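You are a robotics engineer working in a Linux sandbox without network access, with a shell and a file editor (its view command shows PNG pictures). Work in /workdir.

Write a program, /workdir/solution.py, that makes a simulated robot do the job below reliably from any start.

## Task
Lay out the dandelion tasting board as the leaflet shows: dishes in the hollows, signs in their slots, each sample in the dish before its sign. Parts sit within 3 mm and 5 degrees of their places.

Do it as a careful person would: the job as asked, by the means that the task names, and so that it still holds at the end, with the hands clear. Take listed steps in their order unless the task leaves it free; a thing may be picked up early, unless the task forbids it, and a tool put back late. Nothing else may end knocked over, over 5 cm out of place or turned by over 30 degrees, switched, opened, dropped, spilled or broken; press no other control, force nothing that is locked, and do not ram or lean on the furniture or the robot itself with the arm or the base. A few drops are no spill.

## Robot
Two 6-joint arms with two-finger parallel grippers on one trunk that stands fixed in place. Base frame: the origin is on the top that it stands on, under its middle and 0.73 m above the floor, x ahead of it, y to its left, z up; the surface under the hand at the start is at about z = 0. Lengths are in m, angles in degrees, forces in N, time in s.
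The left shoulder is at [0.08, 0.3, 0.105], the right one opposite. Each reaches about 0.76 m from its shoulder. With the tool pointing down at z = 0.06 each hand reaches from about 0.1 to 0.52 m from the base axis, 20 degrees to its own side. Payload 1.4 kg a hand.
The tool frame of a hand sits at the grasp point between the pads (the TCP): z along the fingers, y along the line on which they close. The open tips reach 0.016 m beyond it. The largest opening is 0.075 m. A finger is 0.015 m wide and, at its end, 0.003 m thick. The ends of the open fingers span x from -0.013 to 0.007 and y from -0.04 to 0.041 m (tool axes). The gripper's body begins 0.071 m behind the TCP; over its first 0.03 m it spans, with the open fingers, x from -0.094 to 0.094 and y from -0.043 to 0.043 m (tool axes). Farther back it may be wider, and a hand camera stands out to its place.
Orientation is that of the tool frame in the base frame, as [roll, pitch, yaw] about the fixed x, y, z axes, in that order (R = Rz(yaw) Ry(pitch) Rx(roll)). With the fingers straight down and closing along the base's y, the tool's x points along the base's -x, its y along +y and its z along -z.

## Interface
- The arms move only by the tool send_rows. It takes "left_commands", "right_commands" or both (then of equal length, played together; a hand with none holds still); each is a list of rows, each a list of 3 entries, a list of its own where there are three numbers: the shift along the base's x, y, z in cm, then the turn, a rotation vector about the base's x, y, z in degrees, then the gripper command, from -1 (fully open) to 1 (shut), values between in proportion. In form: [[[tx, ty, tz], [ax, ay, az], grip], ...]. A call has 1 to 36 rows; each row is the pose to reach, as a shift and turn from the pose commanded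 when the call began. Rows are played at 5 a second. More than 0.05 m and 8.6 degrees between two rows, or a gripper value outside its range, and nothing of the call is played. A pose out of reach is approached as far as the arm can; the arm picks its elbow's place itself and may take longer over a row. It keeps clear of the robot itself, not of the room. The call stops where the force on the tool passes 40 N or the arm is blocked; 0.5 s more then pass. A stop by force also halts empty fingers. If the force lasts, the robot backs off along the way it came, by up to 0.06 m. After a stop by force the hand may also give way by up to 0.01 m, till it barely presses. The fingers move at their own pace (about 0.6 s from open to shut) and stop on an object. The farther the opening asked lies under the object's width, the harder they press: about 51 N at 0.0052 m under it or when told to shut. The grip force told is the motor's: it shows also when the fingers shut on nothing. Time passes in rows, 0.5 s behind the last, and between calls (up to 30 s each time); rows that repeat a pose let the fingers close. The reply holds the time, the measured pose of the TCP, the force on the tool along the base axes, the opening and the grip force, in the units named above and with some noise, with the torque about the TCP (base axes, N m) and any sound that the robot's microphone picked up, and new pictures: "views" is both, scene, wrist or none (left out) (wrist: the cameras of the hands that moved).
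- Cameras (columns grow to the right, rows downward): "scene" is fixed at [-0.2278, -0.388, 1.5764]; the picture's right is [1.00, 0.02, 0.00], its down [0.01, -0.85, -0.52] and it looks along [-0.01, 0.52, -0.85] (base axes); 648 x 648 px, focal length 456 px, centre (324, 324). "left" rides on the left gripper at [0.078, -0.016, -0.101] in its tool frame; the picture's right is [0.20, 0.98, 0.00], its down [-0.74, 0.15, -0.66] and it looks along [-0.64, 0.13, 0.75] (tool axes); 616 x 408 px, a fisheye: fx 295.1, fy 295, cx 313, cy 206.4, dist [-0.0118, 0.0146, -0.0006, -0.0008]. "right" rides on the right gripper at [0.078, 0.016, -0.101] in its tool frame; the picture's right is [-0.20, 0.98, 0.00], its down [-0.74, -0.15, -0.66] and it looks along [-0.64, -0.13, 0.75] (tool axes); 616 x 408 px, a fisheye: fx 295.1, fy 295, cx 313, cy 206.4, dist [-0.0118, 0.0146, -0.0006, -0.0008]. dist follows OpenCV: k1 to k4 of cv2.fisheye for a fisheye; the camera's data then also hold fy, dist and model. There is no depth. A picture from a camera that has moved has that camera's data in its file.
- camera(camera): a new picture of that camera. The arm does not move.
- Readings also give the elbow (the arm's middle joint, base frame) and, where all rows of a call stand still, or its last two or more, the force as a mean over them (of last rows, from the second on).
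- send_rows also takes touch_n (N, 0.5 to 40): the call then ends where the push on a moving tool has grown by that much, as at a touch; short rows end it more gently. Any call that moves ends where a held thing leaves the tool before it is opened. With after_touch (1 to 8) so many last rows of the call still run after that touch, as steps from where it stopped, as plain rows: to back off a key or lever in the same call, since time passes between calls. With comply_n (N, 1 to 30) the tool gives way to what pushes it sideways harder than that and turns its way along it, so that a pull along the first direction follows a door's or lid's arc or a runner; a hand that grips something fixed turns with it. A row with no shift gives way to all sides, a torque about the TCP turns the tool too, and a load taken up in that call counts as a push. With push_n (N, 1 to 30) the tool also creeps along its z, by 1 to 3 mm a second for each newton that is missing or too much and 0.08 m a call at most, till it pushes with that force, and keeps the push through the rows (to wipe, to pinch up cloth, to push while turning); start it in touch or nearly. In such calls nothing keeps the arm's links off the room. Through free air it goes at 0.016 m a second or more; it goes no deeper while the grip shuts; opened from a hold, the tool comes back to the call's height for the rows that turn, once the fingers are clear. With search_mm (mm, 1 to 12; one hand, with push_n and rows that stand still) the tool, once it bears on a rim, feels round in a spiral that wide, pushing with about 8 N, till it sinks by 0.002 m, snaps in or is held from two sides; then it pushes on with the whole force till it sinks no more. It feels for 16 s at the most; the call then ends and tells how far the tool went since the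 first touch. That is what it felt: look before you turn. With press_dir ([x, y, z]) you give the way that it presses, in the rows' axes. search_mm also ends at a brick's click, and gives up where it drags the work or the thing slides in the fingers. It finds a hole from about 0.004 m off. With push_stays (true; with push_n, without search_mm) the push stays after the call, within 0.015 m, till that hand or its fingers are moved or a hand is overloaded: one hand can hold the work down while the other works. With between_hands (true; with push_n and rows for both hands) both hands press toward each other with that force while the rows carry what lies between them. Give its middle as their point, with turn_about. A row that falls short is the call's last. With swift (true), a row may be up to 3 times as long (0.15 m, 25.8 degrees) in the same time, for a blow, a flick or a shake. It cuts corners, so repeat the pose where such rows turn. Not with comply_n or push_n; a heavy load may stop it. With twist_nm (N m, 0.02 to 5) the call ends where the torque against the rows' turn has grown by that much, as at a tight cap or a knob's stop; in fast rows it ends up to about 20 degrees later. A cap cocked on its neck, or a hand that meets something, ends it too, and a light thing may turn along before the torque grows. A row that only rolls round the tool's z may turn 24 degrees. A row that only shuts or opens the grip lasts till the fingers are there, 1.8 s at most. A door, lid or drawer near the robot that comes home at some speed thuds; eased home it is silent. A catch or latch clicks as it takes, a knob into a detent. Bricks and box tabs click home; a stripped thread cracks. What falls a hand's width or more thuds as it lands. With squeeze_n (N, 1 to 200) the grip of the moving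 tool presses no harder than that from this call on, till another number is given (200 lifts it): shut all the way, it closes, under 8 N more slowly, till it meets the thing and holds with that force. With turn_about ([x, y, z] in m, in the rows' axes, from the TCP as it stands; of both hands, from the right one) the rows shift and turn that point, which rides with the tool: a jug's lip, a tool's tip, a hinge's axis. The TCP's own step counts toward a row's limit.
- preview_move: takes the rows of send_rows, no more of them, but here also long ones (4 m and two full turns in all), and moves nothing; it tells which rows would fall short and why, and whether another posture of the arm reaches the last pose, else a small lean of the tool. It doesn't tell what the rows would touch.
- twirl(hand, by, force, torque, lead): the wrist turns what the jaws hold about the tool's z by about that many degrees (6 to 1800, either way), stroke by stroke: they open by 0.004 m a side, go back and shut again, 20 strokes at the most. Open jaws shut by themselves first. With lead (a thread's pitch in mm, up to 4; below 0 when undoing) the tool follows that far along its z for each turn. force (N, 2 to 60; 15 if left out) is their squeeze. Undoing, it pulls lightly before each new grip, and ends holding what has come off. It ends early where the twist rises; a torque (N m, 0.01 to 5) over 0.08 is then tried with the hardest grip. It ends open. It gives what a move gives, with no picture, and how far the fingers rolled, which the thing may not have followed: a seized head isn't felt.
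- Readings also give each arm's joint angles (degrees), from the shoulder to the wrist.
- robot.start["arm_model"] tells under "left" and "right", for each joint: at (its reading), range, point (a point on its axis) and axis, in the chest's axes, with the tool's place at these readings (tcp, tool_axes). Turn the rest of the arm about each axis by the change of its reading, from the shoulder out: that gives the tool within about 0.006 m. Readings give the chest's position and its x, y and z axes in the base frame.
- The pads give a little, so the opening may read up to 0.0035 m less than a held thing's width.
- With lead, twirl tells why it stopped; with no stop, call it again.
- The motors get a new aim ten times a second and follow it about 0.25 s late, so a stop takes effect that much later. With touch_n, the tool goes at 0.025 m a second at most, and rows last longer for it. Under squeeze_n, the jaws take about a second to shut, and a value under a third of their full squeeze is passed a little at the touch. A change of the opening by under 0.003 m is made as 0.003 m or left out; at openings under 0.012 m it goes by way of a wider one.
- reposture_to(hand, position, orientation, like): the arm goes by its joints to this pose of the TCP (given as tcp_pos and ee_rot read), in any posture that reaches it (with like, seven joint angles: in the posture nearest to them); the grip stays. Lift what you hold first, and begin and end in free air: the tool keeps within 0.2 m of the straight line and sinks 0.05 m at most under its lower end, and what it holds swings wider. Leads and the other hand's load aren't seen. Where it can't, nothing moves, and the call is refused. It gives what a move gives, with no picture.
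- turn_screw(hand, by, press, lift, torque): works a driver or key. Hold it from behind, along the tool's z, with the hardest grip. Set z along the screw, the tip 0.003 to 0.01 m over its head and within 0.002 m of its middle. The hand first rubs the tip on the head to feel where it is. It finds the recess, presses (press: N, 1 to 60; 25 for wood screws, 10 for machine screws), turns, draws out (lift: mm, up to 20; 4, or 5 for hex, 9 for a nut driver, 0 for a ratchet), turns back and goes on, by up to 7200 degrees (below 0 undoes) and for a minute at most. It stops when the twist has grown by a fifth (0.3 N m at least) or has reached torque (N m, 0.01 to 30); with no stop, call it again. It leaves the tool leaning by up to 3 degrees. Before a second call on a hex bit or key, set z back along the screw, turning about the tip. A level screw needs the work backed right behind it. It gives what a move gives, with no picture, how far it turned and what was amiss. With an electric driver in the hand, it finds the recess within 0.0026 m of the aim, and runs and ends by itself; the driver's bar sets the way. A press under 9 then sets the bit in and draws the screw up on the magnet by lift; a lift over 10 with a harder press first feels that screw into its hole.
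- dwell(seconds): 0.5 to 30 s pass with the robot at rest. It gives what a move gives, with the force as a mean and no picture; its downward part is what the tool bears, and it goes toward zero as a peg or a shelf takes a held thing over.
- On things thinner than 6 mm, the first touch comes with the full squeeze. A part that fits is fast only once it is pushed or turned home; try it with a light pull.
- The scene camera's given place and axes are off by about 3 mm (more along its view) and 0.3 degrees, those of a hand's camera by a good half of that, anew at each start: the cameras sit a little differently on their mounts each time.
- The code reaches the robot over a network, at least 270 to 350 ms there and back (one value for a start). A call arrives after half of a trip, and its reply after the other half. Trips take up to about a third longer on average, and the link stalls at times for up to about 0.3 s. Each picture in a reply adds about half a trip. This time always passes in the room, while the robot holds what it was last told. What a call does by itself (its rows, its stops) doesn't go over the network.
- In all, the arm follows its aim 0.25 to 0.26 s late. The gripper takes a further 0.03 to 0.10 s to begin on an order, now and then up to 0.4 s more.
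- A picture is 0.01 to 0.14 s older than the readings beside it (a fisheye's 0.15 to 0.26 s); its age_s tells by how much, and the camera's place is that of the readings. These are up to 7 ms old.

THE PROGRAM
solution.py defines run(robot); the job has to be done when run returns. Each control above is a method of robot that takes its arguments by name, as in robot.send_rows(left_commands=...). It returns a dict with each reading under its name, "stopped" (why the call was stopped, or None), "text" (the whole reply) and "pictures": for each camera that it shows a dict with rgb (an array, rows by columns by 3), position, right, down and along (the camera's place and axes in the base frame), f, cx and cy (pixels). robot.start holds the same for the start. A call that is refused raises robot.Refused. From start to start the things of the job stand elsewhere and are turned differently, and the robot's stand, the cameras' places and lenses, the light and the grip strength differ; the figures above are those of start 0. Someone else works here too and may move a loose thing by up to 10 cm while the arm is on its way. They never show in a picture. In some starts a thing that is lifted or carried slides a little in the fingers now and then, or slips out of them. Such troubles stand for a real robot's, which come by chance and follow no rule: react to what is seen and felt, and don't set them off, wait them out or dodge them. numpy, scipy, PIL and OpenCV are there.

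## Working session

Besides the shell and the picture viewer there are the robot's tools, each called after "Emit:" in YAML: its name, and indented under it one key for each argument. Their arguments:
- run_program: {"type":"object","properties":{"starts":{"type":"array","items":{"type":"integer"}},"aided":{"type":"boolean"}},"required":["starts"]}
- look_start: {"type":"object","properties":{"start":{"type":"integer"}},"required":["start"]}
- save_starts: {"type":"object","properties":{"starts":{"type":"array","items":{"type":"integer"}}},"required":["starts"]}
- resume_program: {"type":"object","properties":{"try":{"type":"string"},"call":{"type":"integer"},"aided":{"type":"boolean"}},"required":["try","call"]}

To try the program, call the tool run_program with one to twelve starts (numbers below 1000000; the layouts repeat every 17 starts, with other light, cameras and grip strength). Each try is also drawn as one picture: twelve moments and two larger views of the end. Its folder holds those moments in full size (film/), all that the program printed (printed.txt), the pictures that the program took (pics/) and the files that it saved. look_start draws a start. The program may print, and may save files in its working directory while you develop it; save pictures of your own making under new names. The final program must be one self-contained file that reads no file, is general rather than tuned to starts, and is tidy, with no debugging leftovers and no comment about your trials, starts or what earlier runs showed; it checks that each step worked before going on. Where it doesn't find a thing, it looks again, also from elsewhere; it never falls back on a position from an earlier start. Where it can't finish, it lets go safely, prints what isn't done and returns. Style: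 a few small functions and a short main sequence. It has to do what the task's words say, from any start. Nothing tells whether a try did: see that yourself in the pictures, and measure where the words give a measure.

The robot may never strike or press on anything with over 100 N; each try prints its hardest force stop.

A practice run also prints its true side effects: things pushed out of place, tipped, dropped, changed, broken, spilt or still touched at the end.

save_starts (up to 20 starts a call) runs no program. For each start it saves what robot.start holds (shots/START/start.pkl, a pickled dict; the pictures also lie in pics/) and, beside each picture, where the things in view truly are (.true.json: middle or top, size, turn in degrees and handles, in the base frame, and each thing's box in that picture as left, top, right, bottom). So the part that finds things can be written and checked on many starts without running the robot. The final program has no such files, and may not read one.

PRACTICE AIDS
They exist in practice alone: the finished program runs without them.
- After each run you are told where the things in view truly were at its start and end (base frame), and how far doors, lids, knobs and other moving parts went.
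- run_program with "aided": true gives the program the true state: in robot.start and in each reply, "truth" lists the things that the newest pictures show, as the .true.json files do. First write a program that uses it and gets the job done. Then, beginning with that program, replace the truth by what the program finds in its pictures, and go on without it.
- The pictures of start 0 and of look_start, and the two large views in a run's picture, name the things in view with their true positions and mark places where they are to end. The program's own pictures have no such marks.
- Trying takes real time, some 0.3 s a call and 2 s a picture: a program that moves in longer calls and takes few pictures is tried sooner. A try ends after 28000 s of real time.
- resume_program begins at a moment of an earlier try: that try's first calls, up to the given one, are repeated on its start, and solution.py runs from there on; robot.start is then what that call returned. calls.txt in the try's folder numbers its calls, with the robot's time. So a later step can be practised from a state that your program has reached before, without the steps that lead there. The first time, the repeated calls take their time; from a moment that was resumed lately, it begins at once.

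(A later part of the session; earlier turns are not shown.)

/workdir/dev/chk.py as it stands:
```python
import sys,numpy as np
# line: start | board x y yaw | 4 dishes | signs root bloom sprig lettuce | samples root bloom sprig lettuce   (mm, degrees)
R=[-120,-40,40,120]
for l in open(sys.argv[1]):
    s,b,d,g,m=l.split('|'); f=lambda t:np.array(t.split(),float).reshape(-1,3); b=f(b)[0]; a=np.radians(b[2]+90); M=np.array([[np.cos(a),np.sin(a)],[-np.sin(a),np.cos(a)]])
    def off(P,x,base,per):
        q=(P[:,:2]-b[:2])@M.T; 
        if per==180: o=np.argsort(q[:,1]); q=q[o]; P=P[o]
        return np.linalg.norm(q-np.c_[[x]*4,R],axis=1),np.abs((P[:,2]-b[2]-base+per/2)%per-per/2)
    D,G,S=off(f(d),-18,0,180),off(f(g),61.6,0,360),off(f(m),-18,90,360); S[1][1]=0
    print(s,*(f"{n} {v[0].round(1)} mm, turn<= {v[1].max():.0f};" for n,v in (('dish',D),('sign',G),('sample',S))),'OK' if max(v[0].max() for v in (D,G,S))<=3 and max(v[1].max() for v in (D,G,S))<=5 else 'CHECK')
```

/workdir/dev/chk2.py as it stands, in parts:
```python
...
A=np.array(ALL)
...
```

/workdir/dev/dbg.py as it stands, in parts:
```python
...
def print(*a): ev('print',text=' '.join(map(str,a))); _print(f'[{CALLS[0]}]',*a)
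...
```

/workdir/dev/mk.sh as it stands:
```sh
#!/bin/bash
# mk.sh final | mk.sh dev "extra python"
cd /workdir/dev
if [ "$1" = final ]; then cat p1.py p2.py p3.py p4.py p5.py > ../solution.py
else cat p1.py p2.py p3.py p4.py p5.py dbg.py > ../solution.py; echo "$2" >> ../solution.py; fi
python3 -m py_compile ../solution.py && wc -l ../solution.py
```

```bash
cd /workdir/dev; mkdir -p old26; cp p?.py old26/; ./mk.sh final; awk 'length>120{print FILENAME": "FNR": "length}' ../solution.py; python3 -m pyflakes ../solution.py 2>&1 | head; grep -n "open(\|pickle\|truth\|/workdir" ../solution.py; md5sum ../solution.py; time python3 t24.py 2>&1 | tail -20
```

```text
1432 ../solution.py
python3.13: No module named pyflakes
a82505a795475b2024cb2b543608b85c  ../solution.py
0 d0c0 d0c0 d10c10 d20c30 l20c0 r20c0 b32c12 s20c0 s-8c8 l0c0 r0c0 b0c0 1s
1 d0c0 d0c0 d0c0 d30c35>(0.38,0.55,38) d0c0 r20c0 l20c0 s20c0 b20c0 s-0c0>(0.25,0.35,95) s0c0 l0c0 r0c0 b0c0 5s
2 d0c0 d0c0 d0c0 d0c0 DRAW roo26c6 l20c0 r20c0 b32c12 s26c6 s0c0 l0c0 r0c0 b0c0 2s
3 d0c0 d0c0 d10c10 d20c25 r20c0 l20c0 b20c0 s20c0 s0c4 l0c0 r0c0 b0c0 1s
4 d0c0 d0c0 d20c20 d37c37>(0.30,0.63,54) d0c0 r20c0 l20c0 s20c0 b20c0 s0c0 l0c0 r0c0 b0c0 3s
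5 d0c0 d0c0 d0c5 d0L12c36>(0.32,0.62,50) d0c0 l20c0 r20c0 b20c0 s20c0 s8c8>(0.17,0.43,130) s0c0 l0c0 r0c0 b0c0 5s
6 d0c0 d0c0 d10c10 d20c20 r20c0 l20c0 s20c0 b20c0 s0c0 l0c4 r0c0 b0c0 2s
7 d0c0 d0c0 d0c5 d20c20 l20c0 r20c0 b26c6 s20c0 s0c0 l0c0 r-0c0>(0.22,0.18,44) r0c0 b0c0 4s
8 d0c0 d0c0 d0c0 d0c0 DRAW roo26c6 r20c0 l26c6 s32c12 b38c18 s-35c35>(0.17,0.17,-110) s0c0 l0c0 r-0c0>(0.20,0.08,43) r0c0 b0c0 6s
9 d0c0 d0c0 d10c10 d20c20 DRAW roo20c0 l20c0 r20c0 b26c6 s20c0 s-0c0>(0.23,0.41,-68) s0c0 r0c0 b0c0 3s
10 d0c0 d0c0 d10c10 d30c35>(0.32,0.62,50) d0c0 r20c0 l20c0 s20c0 b20c0 s0c0 l0c0 r0c0 b0c0 3s
11 d0c0 d10c10 d20c20 d44c44>(0.32,0.62,50) d0c0 l20c0 r20c0 b26c6 s20c0 s-0c0>(0.23,0.45,121) s0c0 l0c0 r0c0 b0c0 5s
12 d0c0 d0c0 d0c0 d10c10 DRAW roo48c28 r26c6 l38c18 b48c28 s38c18 s0c0 l0c0 r-0c0>(0.20,0.16,35) r0c0 b0c0 3s
13 d0c0 d0c0 d10c10 d30c35>(0.36,0.57,42) d0c0 l20c0 r20c0 b20c0 s20c0 s-0c0>(0.27,0.45,115) s0c0 l0c0 r0c0 b0c0 5s
14 d0c0 d0c5 d0c0 d20c30 l20c0 r20c0 b20c0 s20c0 s-8c12 r0c0 b0c0 1s
15 d0c0 d0c0 d20c20 d37c42>(0.32,0.62,50) d0c0 l20c0 r20c0 s20c0 b26c6 s0c0 l0c0 r0c0 b0c0 3s
16 d0c0 d0c0 d10c15 d30c30>(0.36,0.57,42) d0c0 r20c0 l20c0 b20c0 s20c0 s0c0 r0c0 b0c0 3s
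real	0m55.596s
user	0m55.299s
sys	0m0.082s
```

Emit:
run_program:
  starts: [201,202,203,204,205,206,207,208,209,210]
  aided: false

```text
start 201: the program ran to its end; ended at 998 s after 296 calls; force stops 0; side effects: none; picture: runs/027_start201/film.png
truly, at the start (base frame, m): tasting board middle [0.388, 0.361, 0.013], turned -89.0 degrees; tasting dish middle [0.226, 0.596, 0.011], turned -69.0 degrees; lettuce sign middle [0.393, 0.033, 0.038], turned -85.0 degrees; lettuce heart middle [0.206, 0.09, 0.014], turned -9.0 degrees; tasting dish middle [0.302, 0.704, 0.011], turned -100.0 degrees; leaf sign middle [0.444, 0.097, 0.038], turned -85.0 degrees; dandelion leaf sprig middle [0.239, 0.464, 0.01], turned -85.0 degrees; tasting dish middle [0.506, 0.612, 0.011], turned -91.0 degrees; flower sign middle [0.449, 0.037, 0.038], turned -85.0 degrees; dandelion bloom middle [0.296, 0.109, 0.009], turned -129.0 degrees; tasting dish middle [0.375, 0.618, 0.011], turned -98.0 degrees; root sign middle [0.389, 0.092, 0.038], turned -85.0 degrees; root stick middle [0.226, 0.344, 0.01], turned 114.0 degrees; mill hopper middle [0.452, -0.205, 0.023], turned -90.0 degrees; grounds drawer middle [0.298, -0.196, 0.024], turned -86.0 degrees; burr spindle middle [0.447, -0.505, 0.073], turned -90.0 degrees
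truly, at the end (base frame, m): tasting board middle [0.388, 0.361, 0.013], turned -89.0 degrees; tasting dish middle [0.37, 0.241, 0.031], turned -89.0 degrees; lettuce sign middle [0.448, 0.482, 0.042], turned -90.0 degrees; lettuce heart middle [0.368, 0.481, 0.038], turned 1.0 degrees; tasting dish middle [0.368, 0.402, 0.031], turned 91.0 degrees; leaf sign middle [0.449, 0.402, 0.042], turned -89.0 degrees; dandelion leaf sprig middle [0.369, 0.401, 0.034], turned 1.0 degrees; tasting dish middle [0.367, 0.482, 0.031], turned -89.0 degrees; flower sign middle [0.449, 0.322, 0.042], turned -89.0 degrees; dandelion bloom middle [0.37, 0.322, 0.033], turned -6.0 degrees; tasting dish middle [0.369, 0.321, 0.031], turned -89.0 degrees; root sign middle [0.451, 0.242, 0.042], turned -89.0 degrees; root stick middle [0.372, 0.241, 0.034], turned 1.0 degrees; mill hopper middle [0.452, -0.205, 0.023], turned -90.0 degrees; grounds drawer middle [0.298, -0.196, 0.024], turned -86.0 degrees; burr spindle middle [0.447, -0.505, 0.073], turned -90.0 degrees
The board is laid out.

start 202: the program ran to its end; ended at 1138 s after 333 calls; force stops 0; side effects: none; picture: runs/027_start202/film.png
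truly, at the start (base frame, m): tasting board middle [0.393, 0.376, 0.013], turned -90.0 degrees; tasting dish middle [0.178, 0.565, 0.011], turned -84.0 degrees; lettuce sign middle [0.432, 0.022, 0.038], turned -70.0 degrees; lettuce heart middle [0.291, 0.035, 0.014], turned 26.0 degrees; tasting dish middle [0.294, 0.655, 0.011], turned -106.0 degrees; leaf sign middle [0.464, 0.098, 0.038], turned -70.0 degrees; dandelion leaf sprig middle [0.19, 0.424, 0.01], turned -52.0 degrees; tasting dish middle [0.464, 0.606, 0.011], turned -83.0 degrees; flower sign middle [0.485, 0.042, 0.038], turned -70.0 degrees; dandelion bloom middle [0.284, 0.12, 0.009], turned -122.0 degrees; tasting dish middle [0.516, 0.71, 0.011], turned -58.0 degrees; root sign middle [0.412, 0.079, 0.038], turned -70.0 degrees; root stick middle [0.261, 0.323, 0.01], turned 83.0 degrees; mill hopper middle [0.452, -0.205, 0.023], turned -90.0 degrees; grounds drawer middle [0.298, -0.196, 0.024], turned -86.0 degrees; burr spindle middle [0.447, -0.505, 0.073], turned -90.0 degrees
truly, at the end (base frame, m): tasting board middle [0.393, 0.376, 0.013], turned -90.0 degrees; tasting dish middle [0.375, 0.257, 0.031], turned -90.0 degrees; lettuce sign middle [0.455, 0.496, 0.042], turned -90.0 degrees; lettuce heart middle [0.374, 0.497, 0.038], turned 0.0 degrees; tasting dish middle [0.374, 0.337, 0.031], turned -90.0 degrees; leaf sign middle [0.455, 0.416, 0.042], turned -91.0 degrees; dandelion leaf sprig middle [0.377, 0.415, 0.034], turned -1.0 degrees; tasting dish middle [0.376, 0.416, 0.031], turned -89.0 degrees; flower sign middle [0.455, 0.336, 0.042], turned -91.0 degrees; dandelion bloom middle [0.373, 0.337, 0.033], turned 20.0 degrees; tasting dish middle [0.374, 0.497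, 0.031], turned -90.0 degrees; root sign middle [0.454, 0.257, 0.042], turned -90.0 degrees; root stick middle [0.375, 0.257, 0.034], turned 1.0 degrees; mill hopper middle [0.452, -0.205, 0.023], turned -90.0 degrees; grounds drawer middle [0.298, -0.196, 0.024], turned -86.0 degrees; burr spindle middle [0.447, -0.505, 0.073], turned -90.0 degrees
Trying again: the dish for the root is no longer where it was
Trying again: stopped in row 5 (left hand): the held thing left the tool; the commanded pose is now the measured one
The board is laid out.

start 203: the program ran to its end; ended at 941 s after 277 calls; force stops 0; side effects: none; picture: runs/027_start203/film.png
truly, at the start (base frame, m): tasting board middle [0.403, 0.32, 0.013], turned -93.0 degrees; tasting dish middle [0.283, 0.552, 0.011], turned -83.0 degrees; lettuce sign middle [0.389, 0.045, 0.038], turned -90.0 degrees; lettuce heart middle [0.241, 0.012, 0.014], turned 20.0 degrees; tasting dish middle [0.276, 0.664, 0.011], turned -94.0 degrees; leaf sign middle [0.445, 0.105, 0.038], turned -90.0 degrees; dandelion leaf sprig middle [0.24, 0.412, 0.01], turned -79.0 degrees; tasting dish middle [0.485, 0.545, 0.011], turned -85.0 degrees; flower sign middle [0.445, 0.045, 0.038], turned -90.0 degrees; dandelion bloom middle [0.315, 0.09, 0.009], turned -106.0 degrees; tasting dish middle [0.468, 0.663, 0.011], turned -95.0 degrees; root sign middle [0.389, 0.105, 0.038], turned -90.0 degrees; root stick middle [0.238, 0.285, 0.01], turned 72.0 degrees; mill hopper middle [0.452, -0.255, 0.023], turned -90.0 degrees; grounds drawer middle [0.298, -0.246, 0.024], turned -86.0 degrees; spindle cap middle [0.377, -0.135, 0.009], turned -90.0 degrees
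truly, at the end (base frame, m): tasting board middle [0.403, 0.32, 0.013], turned -93.0 degrees; tasting dish middle [0.379, 0.2, 0.031], turned -93.0 degrees; lettuce sign middle [0.468, 0.437, 0.042], turned -93.0 degrees; lettuce heart middle [0.389, 0.44, 0.038], turned -2.0 degrees; tasting dish middle [0.382, 0.281, 0.031], turned -92.0 degrees; leaf sign middle [0.465, 0.357, 0.042], turned -93.0 degrees; dandelion leaf sprig middle [0.386, 0.36, 0.034], turned -3.0 degrees; tasting dish middle [0.386, 0.36, 0.031], turned -92.0 degrees; flower sign middle [0.463, 0.277, 0.042], turned -93.0 degrees; dandelion bloom middle [0.382, 0.28, 0.033], turned 32.0 degrees; tasting dish middle [0.391, 0.441, 0.031], turned -92.0 degrees; root sign middle [0.458, 0.197, 0.042], turned -93.0 degrees; root stick middle [0.379, 0.201, 0.034], turned -2.0 degrees; mill hopper middle [0.452, -0.255, 0.023], turned -90.0 degrees; grounds drawer middle [0.298, -0.246, 0.024], turned -86.0 degrees; spindle cap middle [0.377, -0.135, 0.009], turned -90.0 degrees
The board is laid out.

start 204: the program ran to its end; ended at 1149 s after 326 calls; force stops 0; side effects: none; picture: runs/027_start204/film.png
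truly, at the start (base frame, m): tasting board middle [0.414, 0.311, 0.013], turned -81.0 degrees; tasting dish middle [0.248, 0.547, 0.011], turned -97.0 degrees; lettuce sign middle [0.438, -0.004, 0.038], turned -87.0 degrees; lettuce heart middle [0.203, 0.115, 0.014], turned 19.0 degrees; tasting dish middle [0.222, 0.635, 0.011], turned -105.0 degrees; leaf sign middle [0.491, 0.059, 0.038], turned -87.0 degrees; dandelion leaf sprig middle [0.228, 0.43, 0.01], turned -89.0 degrees; tasting dish middle [0.464, 0.556, 0.011], turned -83.0 degrees; flower sign middle [0.494, -0.001, 0.038], turned -87.0 degrees; dandelion bloom middle [0.311, 0.076, 0.009], turned -68.0 degrees; tasting dish middle [0.458, 0.67, 0.011], turned -79.0 degrees; root sign middle [0.435, 0.056, 0.038], turned -87.0 degrees; root stick middle [0.219, 0.25, 0.01], turned 72.0 degrees; mill hopper middle [0.452, -0.255, 0.023], turned -90.0 degrees; grounds drawer middle [0.298, -0.246, 0.024], turned -86.0 degrees; spindle cap middle [0.377, -0.135, 0.009], turned -90.0 degrees
truly, at the end (base frame, m): tasting board middle [0.414, 0.311, 0.013], turned -81.0 degrees; tasting dish middle [0.414, 0.19, 0.031], turned -81.0 degrees; lettuce sign middle [0.457, 0.439, 0.042], turned -82.0 degrees; lettuce heart middle [0.379, 0.428, 0.038], turned 8.0 degrees; tasting dish middle [0.402, 0.269, 0.031], turned -81.0 degrees; leaf sign middle [0.468, 0.36, 0.042], turned -81.0 degrees; dandelion leaf sprig middle [0.39, 0.348, 0.034], turned 9.0 degrees; tasting dish middle [0.389, 0.348, 0.031], turned -81.0 degrees; flower sign middle [0.482, 0.281, 0.042], turned -81.0 degrees; dandelion bloom middle [0.402, 0.27, 0.033], turned -118.0 degrees; tasting dish middle [0.379, 0.428,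 0.031], turned -82.0 degrees; root sign middle [0.494, 0.202, 0.042], turned -82.0 degrees; root stick middle [0.413, 0.19, 0.034], turned 9.0 degrees; mill hopper middle [0.452, -0.255, 0.023], turned -90.0 degrees; grounds drawer middle [0.298, -0.246, 0.024], turned -86.0 degrees; spindle cap middle [0.377, -0.135, 0.009], turned -90.0 degrees
Trying again: the dish for the lettuce is no longer where it was
The board is laid out.

start 205: the program ran to its end; ended at 1029 s after 314 calls; force stops 0; side effects: none; picture: runs/027_start205/film.png
truly, at the start (base frame, m): tasting board middle [0.428, 0.309, 0.013], turned -86.0 degrees; tasting dish middle [0.284, 0.55, 0.011], turned -91.0 degrees; lettuce sign middle [0.419, 0.025, 0.038], turned -99.0 degrees; lettuce heart middle [0.334, 0.024, 0.014], turned -19.0 degrees; tasting dish middle [0.253, 0.646, 0.011], turned -94.0 degrees; leaf sign middle [0.484, 0.076, 0.038], turned -99.0 degrees; dandelion leaf sprig middle [0.263, 0.37, 0.01], turned -108.0 degrees; tasting dish middle [0.409, 0.545, 0.011], turned -71.0 degrees; flower sign middle [0.475, 0.017, 0.038], turned -99.0 degrees; dandelion bloom middle [0.24, 0.121, 0.009], turned -116.0 degrees; tasting dish middle [0.551, 0.603, 0.011], turned -85.0 degrees; root sign middle [0.428, 0.085, 0.038], turned -99.0 degrees; root stick middle [0.281, 0.207, 0.01], turned 95.0 degrees; mill hopper middle [0.452, -0.255, 0.023], turned -90.0 degrees; grounds drawer middle [0.298, -0.246, 0.024], turned -86.0 degrees; spindle cap middle [0.377, -0.135, 0.009], turned -90.0 degrees
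truly, at the end (base frame, m): tasting board middle [0.428, 0.309, 0.013], turned -86.0 degrees; tasting dish middle [0.416, 0.189, 0.031], turned -86.0 degrees; lettuce sign middle [0.481, 0.432, 0.042], turned -87.0 degrees; lettuce heart middle [0.401, 0.427, 0.038], turned 4.0 degrees; tasting dish middle [0.411, 0.267, 0.031], turned -86.0 degrees; leaf sign middle [0.487, 0.353, 0.042], turned -86.0 degrees; dandelion leaf sprig middle [0.406, 0.348, 0.034], turned 4.0 degrees; tasting dish middle [0.406, 0.348, 0.031], turned -86.0 degrees; flower sign middle [0.492, 0.273, 0.042], turned -87.0 degrees; dandelion bloom middle [0.413, 0.268, 0.033], turned -148.0 degrees; tasting dish middle [0.402, 0.428, 0.031], turned -87.0 degrees; root sign middle [0.497, 0.193, 0.042], turned -86.0 degrees; root stick middle [0.418, 0.189, 0.034], turned 4.0 degrees; mill hopper middle [0.452, -0.255, 0.023], turned -90.0 degrees; grounds drawer middle [0.298, -0.246, 0.024], turned -86.0 degrees; spindle cap middle [0.377, -0.135, 0.009], turned -90.0 degrees
Trying again: the fingers do not get down beside the dish for the lettuce
The board is laid out.

start 206: the program ran to its end; ended at 1220 s after 349 calls; force stops 0; side effects: none; picture: runs/027_start206/film.png
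truly, at the start (base frame, m): tasting board middle [0.418, 0.208, 0.013], turned -91.0 degrees; tasting dish middle [0.191, 0.443, 0.011], turned -115.0 degrees; lettuce sign middle [0.439, -0.09, 0.038], turned -100.0 degrees; lettuce heart middle [0.168, 0.025, 0.014], turned 33.0 degrees; tasting dish middle [0.29, 0.556, 0.011], turned -80.0 degrees; leaf sign middle [0.505, -0.04, 0.038], turned -100.0 degrees; dandelion leaf sprig middle [0.266, 0.282, 0.01], turned -107.0 degrees; tasting dish middle [0.404, 0.436, 0.011], turned -97.0 degrees; flower sign middle [0.494, -0.099, 0.038], turned -100.0 degrees; dandelion bloom middle [0.274, 0.066, 0.009], turned -85.0 degrees; tasting dish middle [0.439, 0.551, 0.011], turned -124.0 degrees; root sign middle [0.45, -0.031, 0.038], turned -100.0 degrees; root stick middle [0.209, 0.155, 0.01], turned 69.0 degrees; mill hopper middle [0.452, -0.355, 0.023], turned -90.0 degrees; spindle cap middle [0.377, -0.235, 0.009], turned -90.0 degrees; grounds drawer middle [0.298, -0.346, 0.024], turned -86.0 degrees
truly, at the end (base frame, m): tasting board middle [0.418, 0.208, 0.013], turned -91.0 degrees; tasting dish middle [0.397, 0.088, 0.031], turned -91.0 degrees; lettuce sign middle [0.482, 0.326, 0.042], turned -92.0 degrees; lettuce heart middle [0.402, 0.328, 0.038], turned -2.0 degrees; tasting dish middle [0.398, 0.168, 0.031], turned -91.0 degrees; leaf sign middle [0.48, 0.246, 0.042], turned -92.0 degrees; dandelion leaf sprig middle [0.401, 0.248, 0.034], turned -1.0 degrees; tasting dish middle [0.4, 0.248, 0.031], turned -91.0 degrees; flower sign middle [0.479, 0.166, 0.042], turned -92.0 degrees; dandelion bloom middle [0.399, 0.169, 0.033], turned -146.0 degrees; tasting dish middle [0.402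, 0.328, 0.031], turned 89.0 degrees; root sign middle [0.477, 0.086, 0.042], turned -91.0 degrees; root stick middle [0.398, 0.089, 0.034], turned -1.0 degrees; mill hopper middle [0.452, -0.355, 0.023], turned -90.0 degrees; spindle cap middle [0.377, -0.235, 0.009], turned -90.0 degrees; grounds drawer middle [0.298, -0.346, 0.024], turned -86.0 degrees
Trying again: stopped in row 14 (left hand): the held thing left the tool; the commanded pose is now the measured one
Trying again: no grasp takes the dish for the bloom to its place
The board is laid out.

start 207: the program ran to its end; ended at 1002 s after 293 calls; force stops 0; side effects: none; picture: runs/027_start207/film.png
truly, at the start (base frame, m): tasting board middle [0.362, 0.366, 0.013], turned -94.0 degrees; tasting dish middle [0.232, 0.602, 0.011], turned -96.0 degrees; lettuce sign middle [0.383, 0.054, 0.038], turned -74.0 degrees; lettuce heart middle [0.261, 0.032, 0.014], turned -35.0 degrees; tasting dish middle [0.17, 0.705, 0.011], turned -58.0 degrees; leaf sign middle [0.42, 0.127, 0.038], turned -74.0 degrees; dandelion leaf sprig middle [0.177, 0.386, 0.01], turned -57.0 degrees; tasting dish middle [0.395, 0.599, 0.011], turned -90.0 degrees; flower sign middle [0.436, 0.069, 0.038], turned -74.0 degrees; tasting dish middle [0.432, 0.681, 0.011], turned -80.0 degrees; root sign middle [0.366, 0.111, 0.038], turned -74.0 degrees; root stick middle [0.201, 0.227, 0.01], turned 82.0 degrees; mill hopper middle [0.402, -0.205, 0.023], turned -90.0 degrees; tasting leaflet middle [0.578, 0.371, 0.133], turned -91.0 degrees; grounds drawer middle [0.248, -0.196, 0.024], turned -86.0 degrees; burr spindle middle [0.397, -0.505, 0.073], turned -90.0 degrees
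truly, at the end (base frame, m): tasting board middle [0.362, 0.366, 0.013], turned -94.0 degrees; tasting dish middle [0.335, 0.248, 0.031], turned -94.0 degrees; lettuce sign middle [0.433, 0.481, 0.042], turned -95.0 degrees; lettuce heart middle [0.352, 0.487, 0.038], turned -4.0 degrees; tasting dish middle [0.346, 0.408, 0.031], turned -94.0 degrees; leaf sign middle [0.427, 0.401, 0.042], turned -95.0 degrees; dandelion leaf sprig middle [0.346, 0.407, 0.034], turned -4.0 degrees; tasting dish middle [0.34, 0.328, 0.031], turned -94.0 degrees; flower sign middle [0.421, 0.321, 0.042], turned -94.0 degrees; dandelion bloom middle [0.34, 0.327, 0.033], turned 17.0 degrees; tasting dish middle [0.354, 0.487, 0.031], turned -94.0 degrees; root sign middle [0.415, 0.242, 0.042], turned -94.0 degrees; root stick middle [0.335, 0.248, 0.034], turned -4.0 degrees; mill hopper middle [0.402, -0.205, 0.023], turned -90.0 degrees; grounds drawer middle [0.248, -0.196, 0.024], turned -86.0 degrees; burr spindle middle [0.397, -0.505, 0.073], turned -90.0 degrees
Trying again: the dish for the root is no longer where it was
The board is laid out.

start 208: the program ran to its end; ended at 997 s after 293 calls; force stops 0; side effects: none; picture: runs/027_start208/film.png
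truly, at the start (base frame, m): tasting board middle [0.393, 0.372, 0.013], turned -94.0 degrees; tasting dish middle [0.204, 0.564, 0.011], turned -103.0 degrees; lettuce sign middle [0.38, 0.026, 0.038], turned -98.0 degrees; lettuce heart middle [0.216, 0.078, 0.014], turned -4.0 degrees; tasting dish middle [0.279, 0.685, 0.011], turned -123.0 degrees; leaf sign middle [0.444, 0.078, 0.038], turned -98.0 degrees; dandelion leaf sprig middle [0.236, 0.464, 0.01], turned -77.0 degrees; tasting dish middle [0.454, 0.599, 0.011], turned -99.0 degrees; flower sign middle [0.436, 0.019, 0.038], turned -98.0 degrees; dandelion bloom middle [0.231, 0.164, 0.009], turned -114.0 degrees; tasting dish middle [0.429, 0.719, 0.011], turned -92.0 degrees; root sign middle [0.388, 0.086, 0.038], turned -98.0 degrees; root stick middle [0.225, 0.308, 0.01], turned 113.0 degrees; mill hopper middle [0.452, -0.205, 0.023], turned -90.0 degrees; grounds drawer middle [0.298, -0.196, 0.024], turned -86.0 degrees; tasting leaflet middle [0.613, 0.335, 0.133], turned -86.0 degrees
truly, at the end (base frame, m): tasting board middle [0.393, 0.372, 0.013], turned -94.0 degrees; tasting dish middle [0.368, 0.253, 0.031], turned -94.0 degrees; lettuce sign middle [0.462, 0.488, 0.042], turned -94.0 degrees; lettuce heart middle [0.382, 0.494, 0.038], turned -4.0 degrees; tasting dish middle [0.372, 0.334, 0.031], turned 86.0 degrees; leaf sign middle [0.456, 0.408, 0.042], turned -94.0 degrees; dandelion leaf sprig middle [0.379, 0.413, 0.034], turned -4.0 degrees; tasting dish middle [0.378, 0.414, 0.031], turned -93.0 degrees; flower sign middle [0.452, 0.328, 0.042], turned -94.0 degrees; dandelion bloom middle [0.371, 0.334, 0.033], turned 17.0 degrees; tasting dish middle [0.382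, 0.494, 0.031], turned -94.0 degrees; root sign middle [0.447, 0.249, 0.042], turned -94.0 degrees; root stick middle [0.367, 0.254, 0.034], turned -3.0 degrees; mill hopper middle [0.452, -0.205, 0.023], turned -90.0 degrees; grounds drawer middle [0.298, -0.196, 0.024], turned -86.0 degrees; burr spindle middle [0.447, -0.505, 0.073], turned -90.0 degrees
The board is laid out.

start 209: the program ran to its end; ended at 1083 s after 320 calls; force stops 0; side effects: none; picture: runs/027_start209/film.png
truly, at the start (base frame, m): tasting board middle [0.357, 0.357, 0.013], turned -92.0 degrees; tasting dish middle [0.191, 0.602, 0.011], turned -96.0 degrees; lettuce sign middle [0.431, 0.065, 0.038], turned -112.0 degrees; lettuce heart middle [0.344, 0.046, 0.014], turned -1.0 degrees; tasting dish middle [0.202, 0.698, 0.011], turned -80.0 degrees; leaf sign middle [0.506, 0.099, 0.038], turned -112.0 degrees; dandelion leaf sprig middle [0.159, 0.417, 0.01], turned -117.0 degrees; tasting dish middle [0.393, 0.587, 0.011], turned -82.0 degrees; flower sign middle [0.483, 0.044, 0.038], turned -112.0 degrees; dandelion bloom middle [0.337, 0.11, 0.009], turned -88.0 degrees; tasting dish middle [0.405, 0.686, 0.011], turned -123.0 degrees; root sign middle [0.454, 0.121, 0.038], turned -112.0 degrees; root stick middle [0.226, 0.339, 0.01], turned 89.0 degrees; mill hopper middle [0.402, -0.205, 0.023], turned -90.0 degrees; tasting leaflet middle [0.577, 0.383, 0.133], turned -90.0 degrees; grounds drawer middle [0.248, -0.196, 0.024], turned -86.0 degrees
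truly, at the end (base frame, m): tasting board middle [0.357, 0.357, 0.013], turned -92.0 degrees; tasting dish middle [0.335, 0.238, 0.031], turned -92.0 degrees; lettuce sign middle [0.423, 0.475, 0.042], turned -92.0 degrees; lettuce heart middle [0.344, 0.479, 0.038], turned -2.0 degrees; tasting dish middle [0.337, 0.318, 0.031], turned -92.0 degrees; leaf sign middle [0.42, 0.395, 0.042], turned -92.0 degrees; dandelion leaf sprig middle [0.34, 0.397, 0.034], turned 0.0 degrees; tasting dish middle [0.34, 0.399, 0.031], turned -92.0 degrees; flower sign middle [0.418, 0.315, 0.042], turned -92.0 degrees; dandelion bloom middle [0.335, 0.318, 0.033], turned 34.0 degrees; tasting dish middle [0.344, 0.479, 0.031], turned -92.0 degrees; root sign middle [0.416, 0.235, 0.042], turned -92.0 degrees; root stick middle [0.336, 0.238, 0.034], turned -2.0 degrees; mill hopper middle [0.402, -0.205, 0.023], turned -90.0 degrees; grounds drawer middle [0.248, -0.196, 0.024], turned -86.0 degrees; burr spindle middle [0.397, -0.505, 0.073], turned -90.0 degrees
The board is laid out.

start 210: the program ran to its end; ended at 983 s after 288 calls; force stops 0; side effects: none; picture: runs/027_start210/film.png
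truly, at the start (base frame, m): tasting board middle [0.401, 0.326, 0.013], turned -95.0 degrees; tasting dish middle [0.225, 0.56, 0.011], turned -93.0 degrees; lettuce sign middle [0.404, 0.021, 0.038], turned -79.0 degrees; lettuce heart middle [0.157, 0.06, 0.014], turned -6.0 degrees; tasting dish middle [0.25, 0.653, 0.011], turned -73.0 degrees; leaf sign middle [0.447, 0.091, 0.038], turned -79.0 degrees; dandelion leaf sprig middle [0.23, 0.387, 0.01], turned -55.0 degrees; tasting dish middle [0.449, 0.551, 0.011], turned -88.0 degrees; flower sign middle [0.459, 0.032, 0.038], turned -79.0 degrees; dandelion bloom middle [0.254, 0.13, 0.009], turned -113.0 degrees; tasting dish middle [0.423, 0.647, 0.011], turned -102.0 degrees; root sign middle [0.392, 0.08, 0.038], turned -79.0 degrees; root stick middle [0.22, 0.244, 0.01], turned 101.0 degrees; mill hopper middle [0.452, -0.255, 0.023], turned -90.0 degrees; grounds drawer middle [0.298, -0.246, 0.024], turned -86.0 degrees; spindle cap middle [0.377, -0.135, 0.009], turned -90.0 degrees
truly, at the end (base frame, m): tasting board middle [0.401, 0.326, 0.013], turned -95.0 degrees; tasting dish middle [0.372, 0.209, 0.031], turned -95.0 degrees; lettuce sign middle [0.473, 0.441, 0.042], turned -95.0 degrees; lettuce heart middle [0.394, 0.447, 0.038], turned -5.0 degrees; tasting dish middle [0.379, 0.288, 0.031], turned -95.0 degrees; leaf sign middle [0.467, 0.361, 0.042], turned -96.0 degrees; dandelion leaf sprig middle [0.387, 0.368, 0.034], turned -5.0 degrees; tasting dish middle [0.394, 0.448, 0.031], turned -95.0 degrees; flower sign middle [0.458, 0.281, 0.042], turned -95.0 degrees; dandelion bloom middle [0.378, 0.288, 0.033], turned 28.0 degrees; tasting dish middle [0.387, 0.369,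 0.031], turned -95.0 degrees; root sign middle [0.452, 0.202, 0.042], turned -95.0 degrees; root stick middle [0.373, 0.209, 0.034], turned -5.0 degrees; mill hopper middle [0.452, -0.255, 0.023], turned -90.0 degrees; grounds drawer middle [0.298, -0.246, 0.024], turned -86.0 degrees; spindle cap middle [0.377, -0.135, 0.009], turned -90.0 degrees
The board is laid out.
```

```bash
cd /workdir/dev; head -2 r25.txt; cat > r27.txt <<'E'
201|388 361 -89|370 241 -89 368 402 91 367 482 -89 369 321 -89|451 242 -89 449 322 -89 449 402 -89 448 482 -90|372 241 1 370 322 -6 369 401 1 368 481 1
202|393 376 -90|375 257 -90 374 337 -90 376 416 -89 374 497 -90|454 257 -90 455 336 -91 455 416 -91 455 496 -90|375 257 1 373 337 20 377 415 -1 374 497 0
203|403 320 -93|379 200 -93 382 281 -92 386 360 -92 391 441 -92|458 197 -93 463 277 -93 465 357 -93 468 437 -93|379 201 -2 382 280 32 386 360 -3 389 440 -2
204|414 311 -81|414 190 -81 402 269 -81 389 348 -81 379 428 -82|494 202 -82 482 281 -81 468 360 -81 457 439 -82|413 190 9 402 270 -118 390 348 9 379 428 8
205|428 309 -86|416 189 -86 411 267 -86 406 348 -86 402 428 -87|497 193 -86 492 273 -87 487 353 -86 481 432 -87|418 189 4 413 268 -148 406 348 4 401 427 4
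206|418 208 -91|397 88 -91 398 168 -91 400 248 -91 402 328 89|477 86 -91 479 166 -92 480 246 -92 482 326 -92|398 89 -1 399 169 -146 401 248 -1 402 328 -2
207|362 366 -94|335 248 -94 346 408 -94 340 328 -94 354 487 -94|415 242 -94 421 321 -94 427 401 -95 433 481 -95|335 248 -4 340 327 17 346 407 -4 352 487 -4
208|393 372 -94|368 253 -94 372 334 86 378 414 -93 382 494 -94|447 249 -94 452 328 -94 456 408 -94 462 488 -94|367 254 -3 371 334 17 379 413 -4 382 494 -4
209|357 357 -92|335 238 -92 337 318 -92 340 399 -92 344 479 -92|416 235 -92 418 315 -92 420 395 -92 423 475 -92|336 238 -2 335 318 34 340 397 0 344 479 -2
210|401 326 -95|372 209 -95 379 288 -95 394 448 -95 387 369 -95|452 202 -95 458 281 -95 467 361 -96 473 441 -95|373 209 -5 378 288 28 387 368 -5 394 447 -5
E
cat chk2.py; python3 chk.py r27.txt; python3 chk2.py r27.txt
```

```text
180|393 368 -94|367 250 -94 378 410 -94 372 330 -94 384 489 -95|446 244 -94 451 324 -94 458 403 -95 464 483 -94|368 250 -4 370 329 19 379 409 -5 384 490 -5
181|399 362 -92|375 243 -92 382 403 -92 380 323 -92 385 483 -93|455 240 -92 459 320 -92 461 400 -92 465 479 -92|377 243 -2 379 322 68 383 403 -2 384 483 -4
# like chk.py, but the board's rounded pose is refined (within its rounding) from the four signs, which have little play
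import sys,numpy as np,itertools
R=np.array([-120,-40,40,120]); ALL=[]
for fn in sys.argv[1:]:
  for l in open(fn):
    s,b,d,g,m=l.split('|'); f=lambda t:np.array(t.split(),float).reshape(-1,3); b0=f(b)[0]
    def loc(P,b):
        a=np.radians(b[2]+90); return (P[:,:2]-b[:2])@np.array([[np.cos(a),np.sin(a)],[-np.sin(a),np.cos(a)]]).T
    D=f(d); D=D[np.argsort(loc(D,b0)[:,1])]
    C=[b0+c for c in itertools.product(np.linspace(-.5,.5,7),np.linspace(-.5,.5,7),np.linspace(-.5,.5,11))]
    w=np.array([np.sum((loc(f(g),c)-np.c_[[61.6]*4,R])**2)/.55**2+np.sum((loc(D,c)-np.c_[[-18]*4,R])**2)/.8**2 for c in C]); w=np.exp(-.5*(w-w.min())); b=w@np.array(C)/w.sum()
    e=[loc(P,b)-np.c_[[x]*4,R] for P,x in ((D,-18),(f(g),61.6),(f(m),-18))]; ALL.append(e)
    n=[np.linalg.norm(v,axis=1) for v in e]; t=np.abs((f(m)[:,2]-b[2]-90+180)%360-180); t[1]=0
    print(s,'yaw %.1f'%b[2],'dish<=%.1f sign<=%.1f'%(n[0].max(),n[1].max()),'samples',n[2].round(1),'turn<=%.0f'%t.max(),'OK' if np.max(n)<=3 else 'OVER')
A=np.array(ALL)
for k,n in enumerate(('dish','sign','sample')): print(n,'mean',A[:,k].mean(0).round(1).tolist(),'sd',A[:,k].std(0).round(1).tolist())
201 dish [2.1 1.7 1.9 1.6] mm, turn<= 0; sign [0.7 1.3 0.1 0.5] mm, turn<= 1; sample [0.3 1.5 0.4 0.3] mm, turn<= 0; OK
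202 dish [1.  1.4 1.  1.4] mm, turn<= 1; sign [1.2 0.4 0.4 0.4] mm, turn<= 1; sample [1.  2.2 2.2 1.4] mm, turn<= 1; OK
203 dish [1.1 0.9 1.4 0.4] mm, turn<= 1; sign [0.2 0.6 1.6 2.8] mm, turn<= 0; sample [0.3 1.4 1.4 2.4] mm, turn<= 1; OK
204 dish [1.  0.6 1.  2. ] mm, turn<= 1; sign [0.4 0.9 0.6 0.9] mm, turn<= 1; sample [2.  1.4 0.3 2. ] mm, turn<= 1; OK
205 dish [2.6 2.  1.3 0.6] mm, turn<= 1; sign [1.  0.5 0.4 1. ] mm, turn<= 1; sample [1.  0.2 1.3 0.8] mm, turn<= 0; OK
206 dish [1.  1.3 0.8 0.3] mm, turn<= 0; sign [1.1 0.9 1.  1. ] mm, turn<= 1; sample [0.7 0.7 0.4 0.3] mm, turn<= 1; OK
207 dish [0.8 1.4 1.2 1.6] mm, turn<= 0; sign [0.1 0.9 1.  1.2] mm, turn<= 1; sample [0.8 1.3 0.8 0.4] mm, turn<= 0; OK
208 dish [1.4 0.7 0.9 1.8] mm, turn<= 1; sign [1.4 0.4 1.3 1. ] mm, turn<= 0; sample [0.6 1.4 1.2 1.8] mm, turn<= 1; OK
209 dish [0.3 0.7 1.5 1.7] mm, turn<= 0; sign [1.6 0.8 0.2 0.3] mm, turn<= 0; sample [1.2 2.6 0.7 1.7] mm, turn<= 2; OK
210 dish [1.1 0.6 1.6 1. ] mm, turn<= 0; sign [0.9 0.9 1.3 0.8] mm, turn<= 1; sample [1.  1.6 0.7 0.5] mm, turn<= 0; OK
201 yaw -89.3 dish<=1.5 sign<=0.6 samples [1.1 0.9 0.2 0.2] turn<=0 OK
202 yaw -90.1 dish<=1.4 sign<=0.9 samples [0.6 2.  2.4 1.4] turn<=1 OK
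203 yaw -92.6 dish<=1.2 sign<=1.5 samples [0.3 1.  0.7 1.1] turn<=1 OK
204 yaw -81.2 dish<=1.3 sign<=1.0 samples [1.7 1.2 0.3 1.3] turn<=1 OK
205 yaw -86.4 dish<=1.6 sign<=0.8 samples [1.2 0.8 1.1 1.1] turn<=0 OK
206 yaw -91.2 dish<=0.9 sign<=0.6 samples [1.3 1.  0.4 0.4] turn<=1 OK
207 yaw -94.4 dish<=1.5 sign<=0.6 samples [0.3 1.4 1.4 1.5] turn<=0 OK
208 yaw -93.6 dish<=1.0 sign<=0.9 samples [0.5 1.5 1.6 1. ] turn<=1 OK
209 yaw -91.9 dish<=1.4 sign<=1.1 samples [0.6 3.  1.1 1.4] turn<=2 OVER
210 yaw -95.1 dish<=1.1 sign<=1.0 samples [0.7 1.6 0.3 0.6] turn<=0 OK
dish mean [[-0.3, 0.1], [-0.9, 0.1], [-0.5, 0.4], [0.0, 0.6]] sd [[0.5, 0.5], [0.3, 0.4], [0.8, 0.6], [0.8, 0.4]]
sign mean [[0.3, 0.1], [0.3, -0.2], [-0.1, -0.1], [-0.1, -0.1]] sd [[0.5, 0.4], [0.5, 0.2], [0.6, 0.2], [0.5, 0.3]]
sample mean [[0.2, 0.4], [-0.9, 0.2], [0.0, -0.3], [-0.4, 0.2]] sd [[0.8, 0.3], [1.1, 0.6], [1.0, 0.5], [0.8, 0.6]]
```

```bash
cd /workdir; cat /tmp/sheet.py; python3 - <<'E'
import cv2,glob,numpy as np,os
ims=[]
for s in range(201,211):
    F=sorted(glob.glob(f'runs/027_start{s}/pics/*_left.png'),key=lambda f:int(os.path.basename(f).split('_')[0]))
    im=cv2.imread(F[-1]); cv2.putText(im,str(s),(5,20),0,.7,(0,255,255),2); ims.append(im[:300])
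ims+= [np.zeros_like(ims[0])]*2
cv2.imwrite('/tmp/end27.png',np.vstack([np.hstack(ims[k:k+3]) for k in range(0,12,3)]))
E
```

```text
import sys,glob
from PIL import Image, ImageDraw
run,lo,hi,out=sys.argv[1],int(sys.argv[2]),int(sys.argv[3]),sys.argv[4]
step=int(sys.argv[5]) if len(sys.argv)>5 else 1
fs=[f for f in sorted(glob.glob(f'/workdir/runs/{run}/pics/*_left.png')) if lo<=int(f[-12:-9])<=hi][::step]
w,h,n=(308,204,6) if len(fs)<=48 else (205,136,9)
W=Image.new('RGB',(w*n,h*((len(fs)+n-1)//n)))
for k,f in enumerate(fs):
    im=Image.open(f).convert('RGB').resize((w,h)); ImageDraw.Draw(im).text((3,3),f[-12:-9],fill=(255,255,0)); W.paste(im,(w*(k%n),h*(k//n)))
W.save(out); print(len(fs))
```

View /tmp/end27.png

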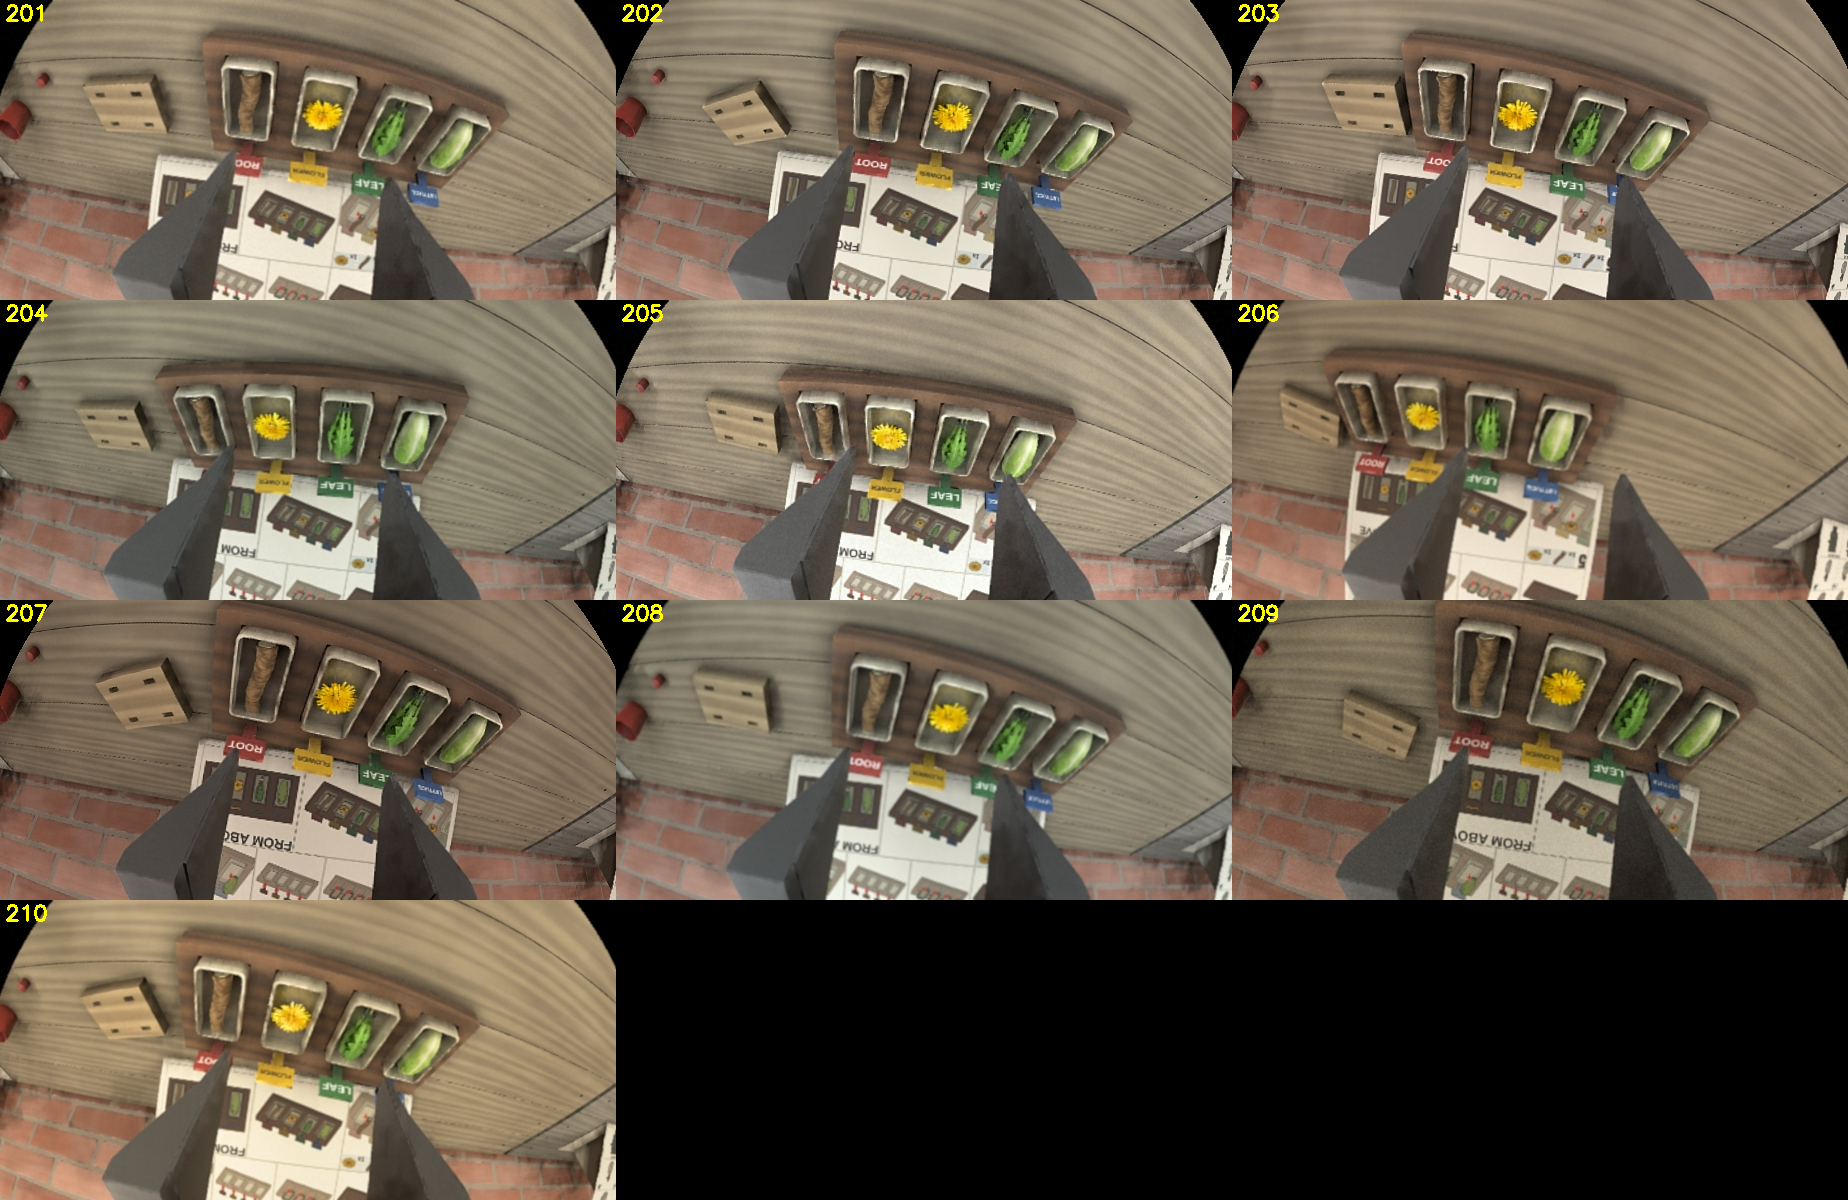

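```bash
cd /workdir/dev; cat >> chk2.py <<'E'
r=A[:,2]-A[:,0]/2; print('sample - half dish: mean',r.mean(0).round(2).tolist(),'sd',r.std(0).round(2).tolist())
r=A[:,2]-A[:,0]; print('sample - dish: mean',r.mean(0).round(2).tolist(),'sd',r.std(0).round(2).tolist())
print('bloom x',A[:,2,1,0].round(1),'dish x',A[:,0,1,0].round(1))
E
python3 chk2.py r24.txt r25.txt | tail -8; python3 chk2.py r27.txt | tail -6; cat ../runs/027_start209/calls.txt | tail -45 | cut -c1-150
```

```text
dish mean [[-0.2, 0.1], [-0.4, -0.0], [-0.2, 0.3], [0.1, 0.4]] sd [[0.4, 0.5], [0.5, 0.3], [0.5, 0.5], [0.7, 0.5]]
sign mean [[0.1, 0.1], [0.1, -0.1], [-0.1, -0.0], [-0.1, -0.1]] sd [[0.5, 0.4], [0.7, 0.2], [0.5, 0.3], [0.5, 0.4]]
sample mean [[0.2, 0.3], [-0.3, -0.1], [-0.2, 0.0], [-0.9, 0.2]] sd [[1.1, 0.5], [1.1, 0.9], [1.0, 0.6], [0.8, 0.6]]
sample - half dish: mean [[0.32, 0.29], [-0.09, -0.08], [-0.06, -0.13], [-0.9, -0.02]] sd [[0.97, 0.52], [1.04, 0.92], [0.97, 0.52], [0.62, 0.6]]
sample - dish: mean [[0.44, 0.26], [0.12, -0.07], [0.06, -0.28], [-0.95, -0.2]] sd [[0.92, 0.62], [1.04, 0.93], [1.03, 0.55], [0.66, 0.68]]
bloom x [ 0.6  1.9  1.2 -1.3 -0.3 -1.9 -2.   0.9 -0.5 -0.1 -2.2  0.  -0.7  1.4
 -0.4 -0.1  0.2 -0.4 -0.3 -1.8] dish x [ 0.6 -0.2  0.2 -0.4 -1.3 -0.9 -0.9 -0.1 -0.5 -1.2 -0.3  1.  -0.7 -0.6
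 -0.4 -0.1 -0.8 -0.4 -0.3 -0.8]
dish mean [[-0.3, 0.1], [-0.9, 0.1], [-0.5, 0.4], [0.0, 0.6]] sd [[0.5, 0.5], [0.3, 0.4], [0.8, 0.6], [0.8, 0.4]]
sign mean [[0.3, 0.1], [0.3, -0.2], [-0.1, -0.1], [-0.1, -0.1]] sd [[0.5, 0.4], [0.5, 0.2], [0.6, 0.2], [0.5, 0.3]]
sample mean [[0.2, 0.4], [-0.9, 0.2], [0.0, -0.3], [-0.4, 0.2]] sd [[0.8, 0.3], [1.1, 0.6], [1.0, 0.5], [0.8, 0.6]]
sample - half dish: mean [[0.33, 0.37], [-0.5, 0.21], [0.28, -0.5], [-0.39, -0.13]] sd [[0.87, 0.31], [1.1, 0.66], [0.69, 0.49], [0.75, 0.52]]
sample - dish: mean [[0.49, 0.31], [-0.07, 0.17], [0.53, -0.71], [-0.39, -0.42]] sd [[1.03, 0.45], [1.15, 0.74], [0.48, 0.62], [0.91, 0.48]]
bloom x [-0.  -1.9 -0.7 -0.3  0.8  0.1 -1.2 -1.4 -3.  -1.5] dish x [-1.  -0.9 -0.8 -0.5 -1.2 -0.9 -1.3 -0.4 -1.  -0.5]
276 930.1 s send_rows
277 931.6 s send_rows
278 939.1 s send_rows
279 943.2 s send_rows
280 947.0 s send_rows
281 950.7 s send_rows
282 954.8 s send_rows
283 958.5 s send_rows
284 960.9 s send_rows
285 962.7 s send_rows
286 964.2 s send_rows
287 967.3 s send_rows
288 971.5 s send_rows
289 974.9 s send_rows
290 975.2 s preview_move
291 975.6 s preview_move
292 978.7 s send_rows
293 982.9 s send_rows
294 987.4 s send_rows
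295 990.9 s send_rows
296 991.9 s send_rows
297 994.0 s send_rows
298 995.5 s send_rows
299 1003.6 s send_rows
300 1005.5 s send_rows
301 1009.6 s send_rows
302 1013.3 s send_rows
303 1017.4 s send_rows
304 1019.7 s send_rows
305 1021.5 s send_rows
306 1023.0 s send_rows
307 1030.1 s send_rows
308 1033.9 s send_rows
309 1037.6 s send_rows
310 1041.3 s send_rows
311 1045.1 s send_rows
312 1050.7 s send_rows
313 1054.2 s send_rows
314 1058.0 s send_rows
315 1061.8 s send_rows
316 1065.9 s send_rows
317 1069.7 s send_rows
318 1075.3 s send_rows
319 1079.0 s send_rows
320 1083.0 s send_rows
```

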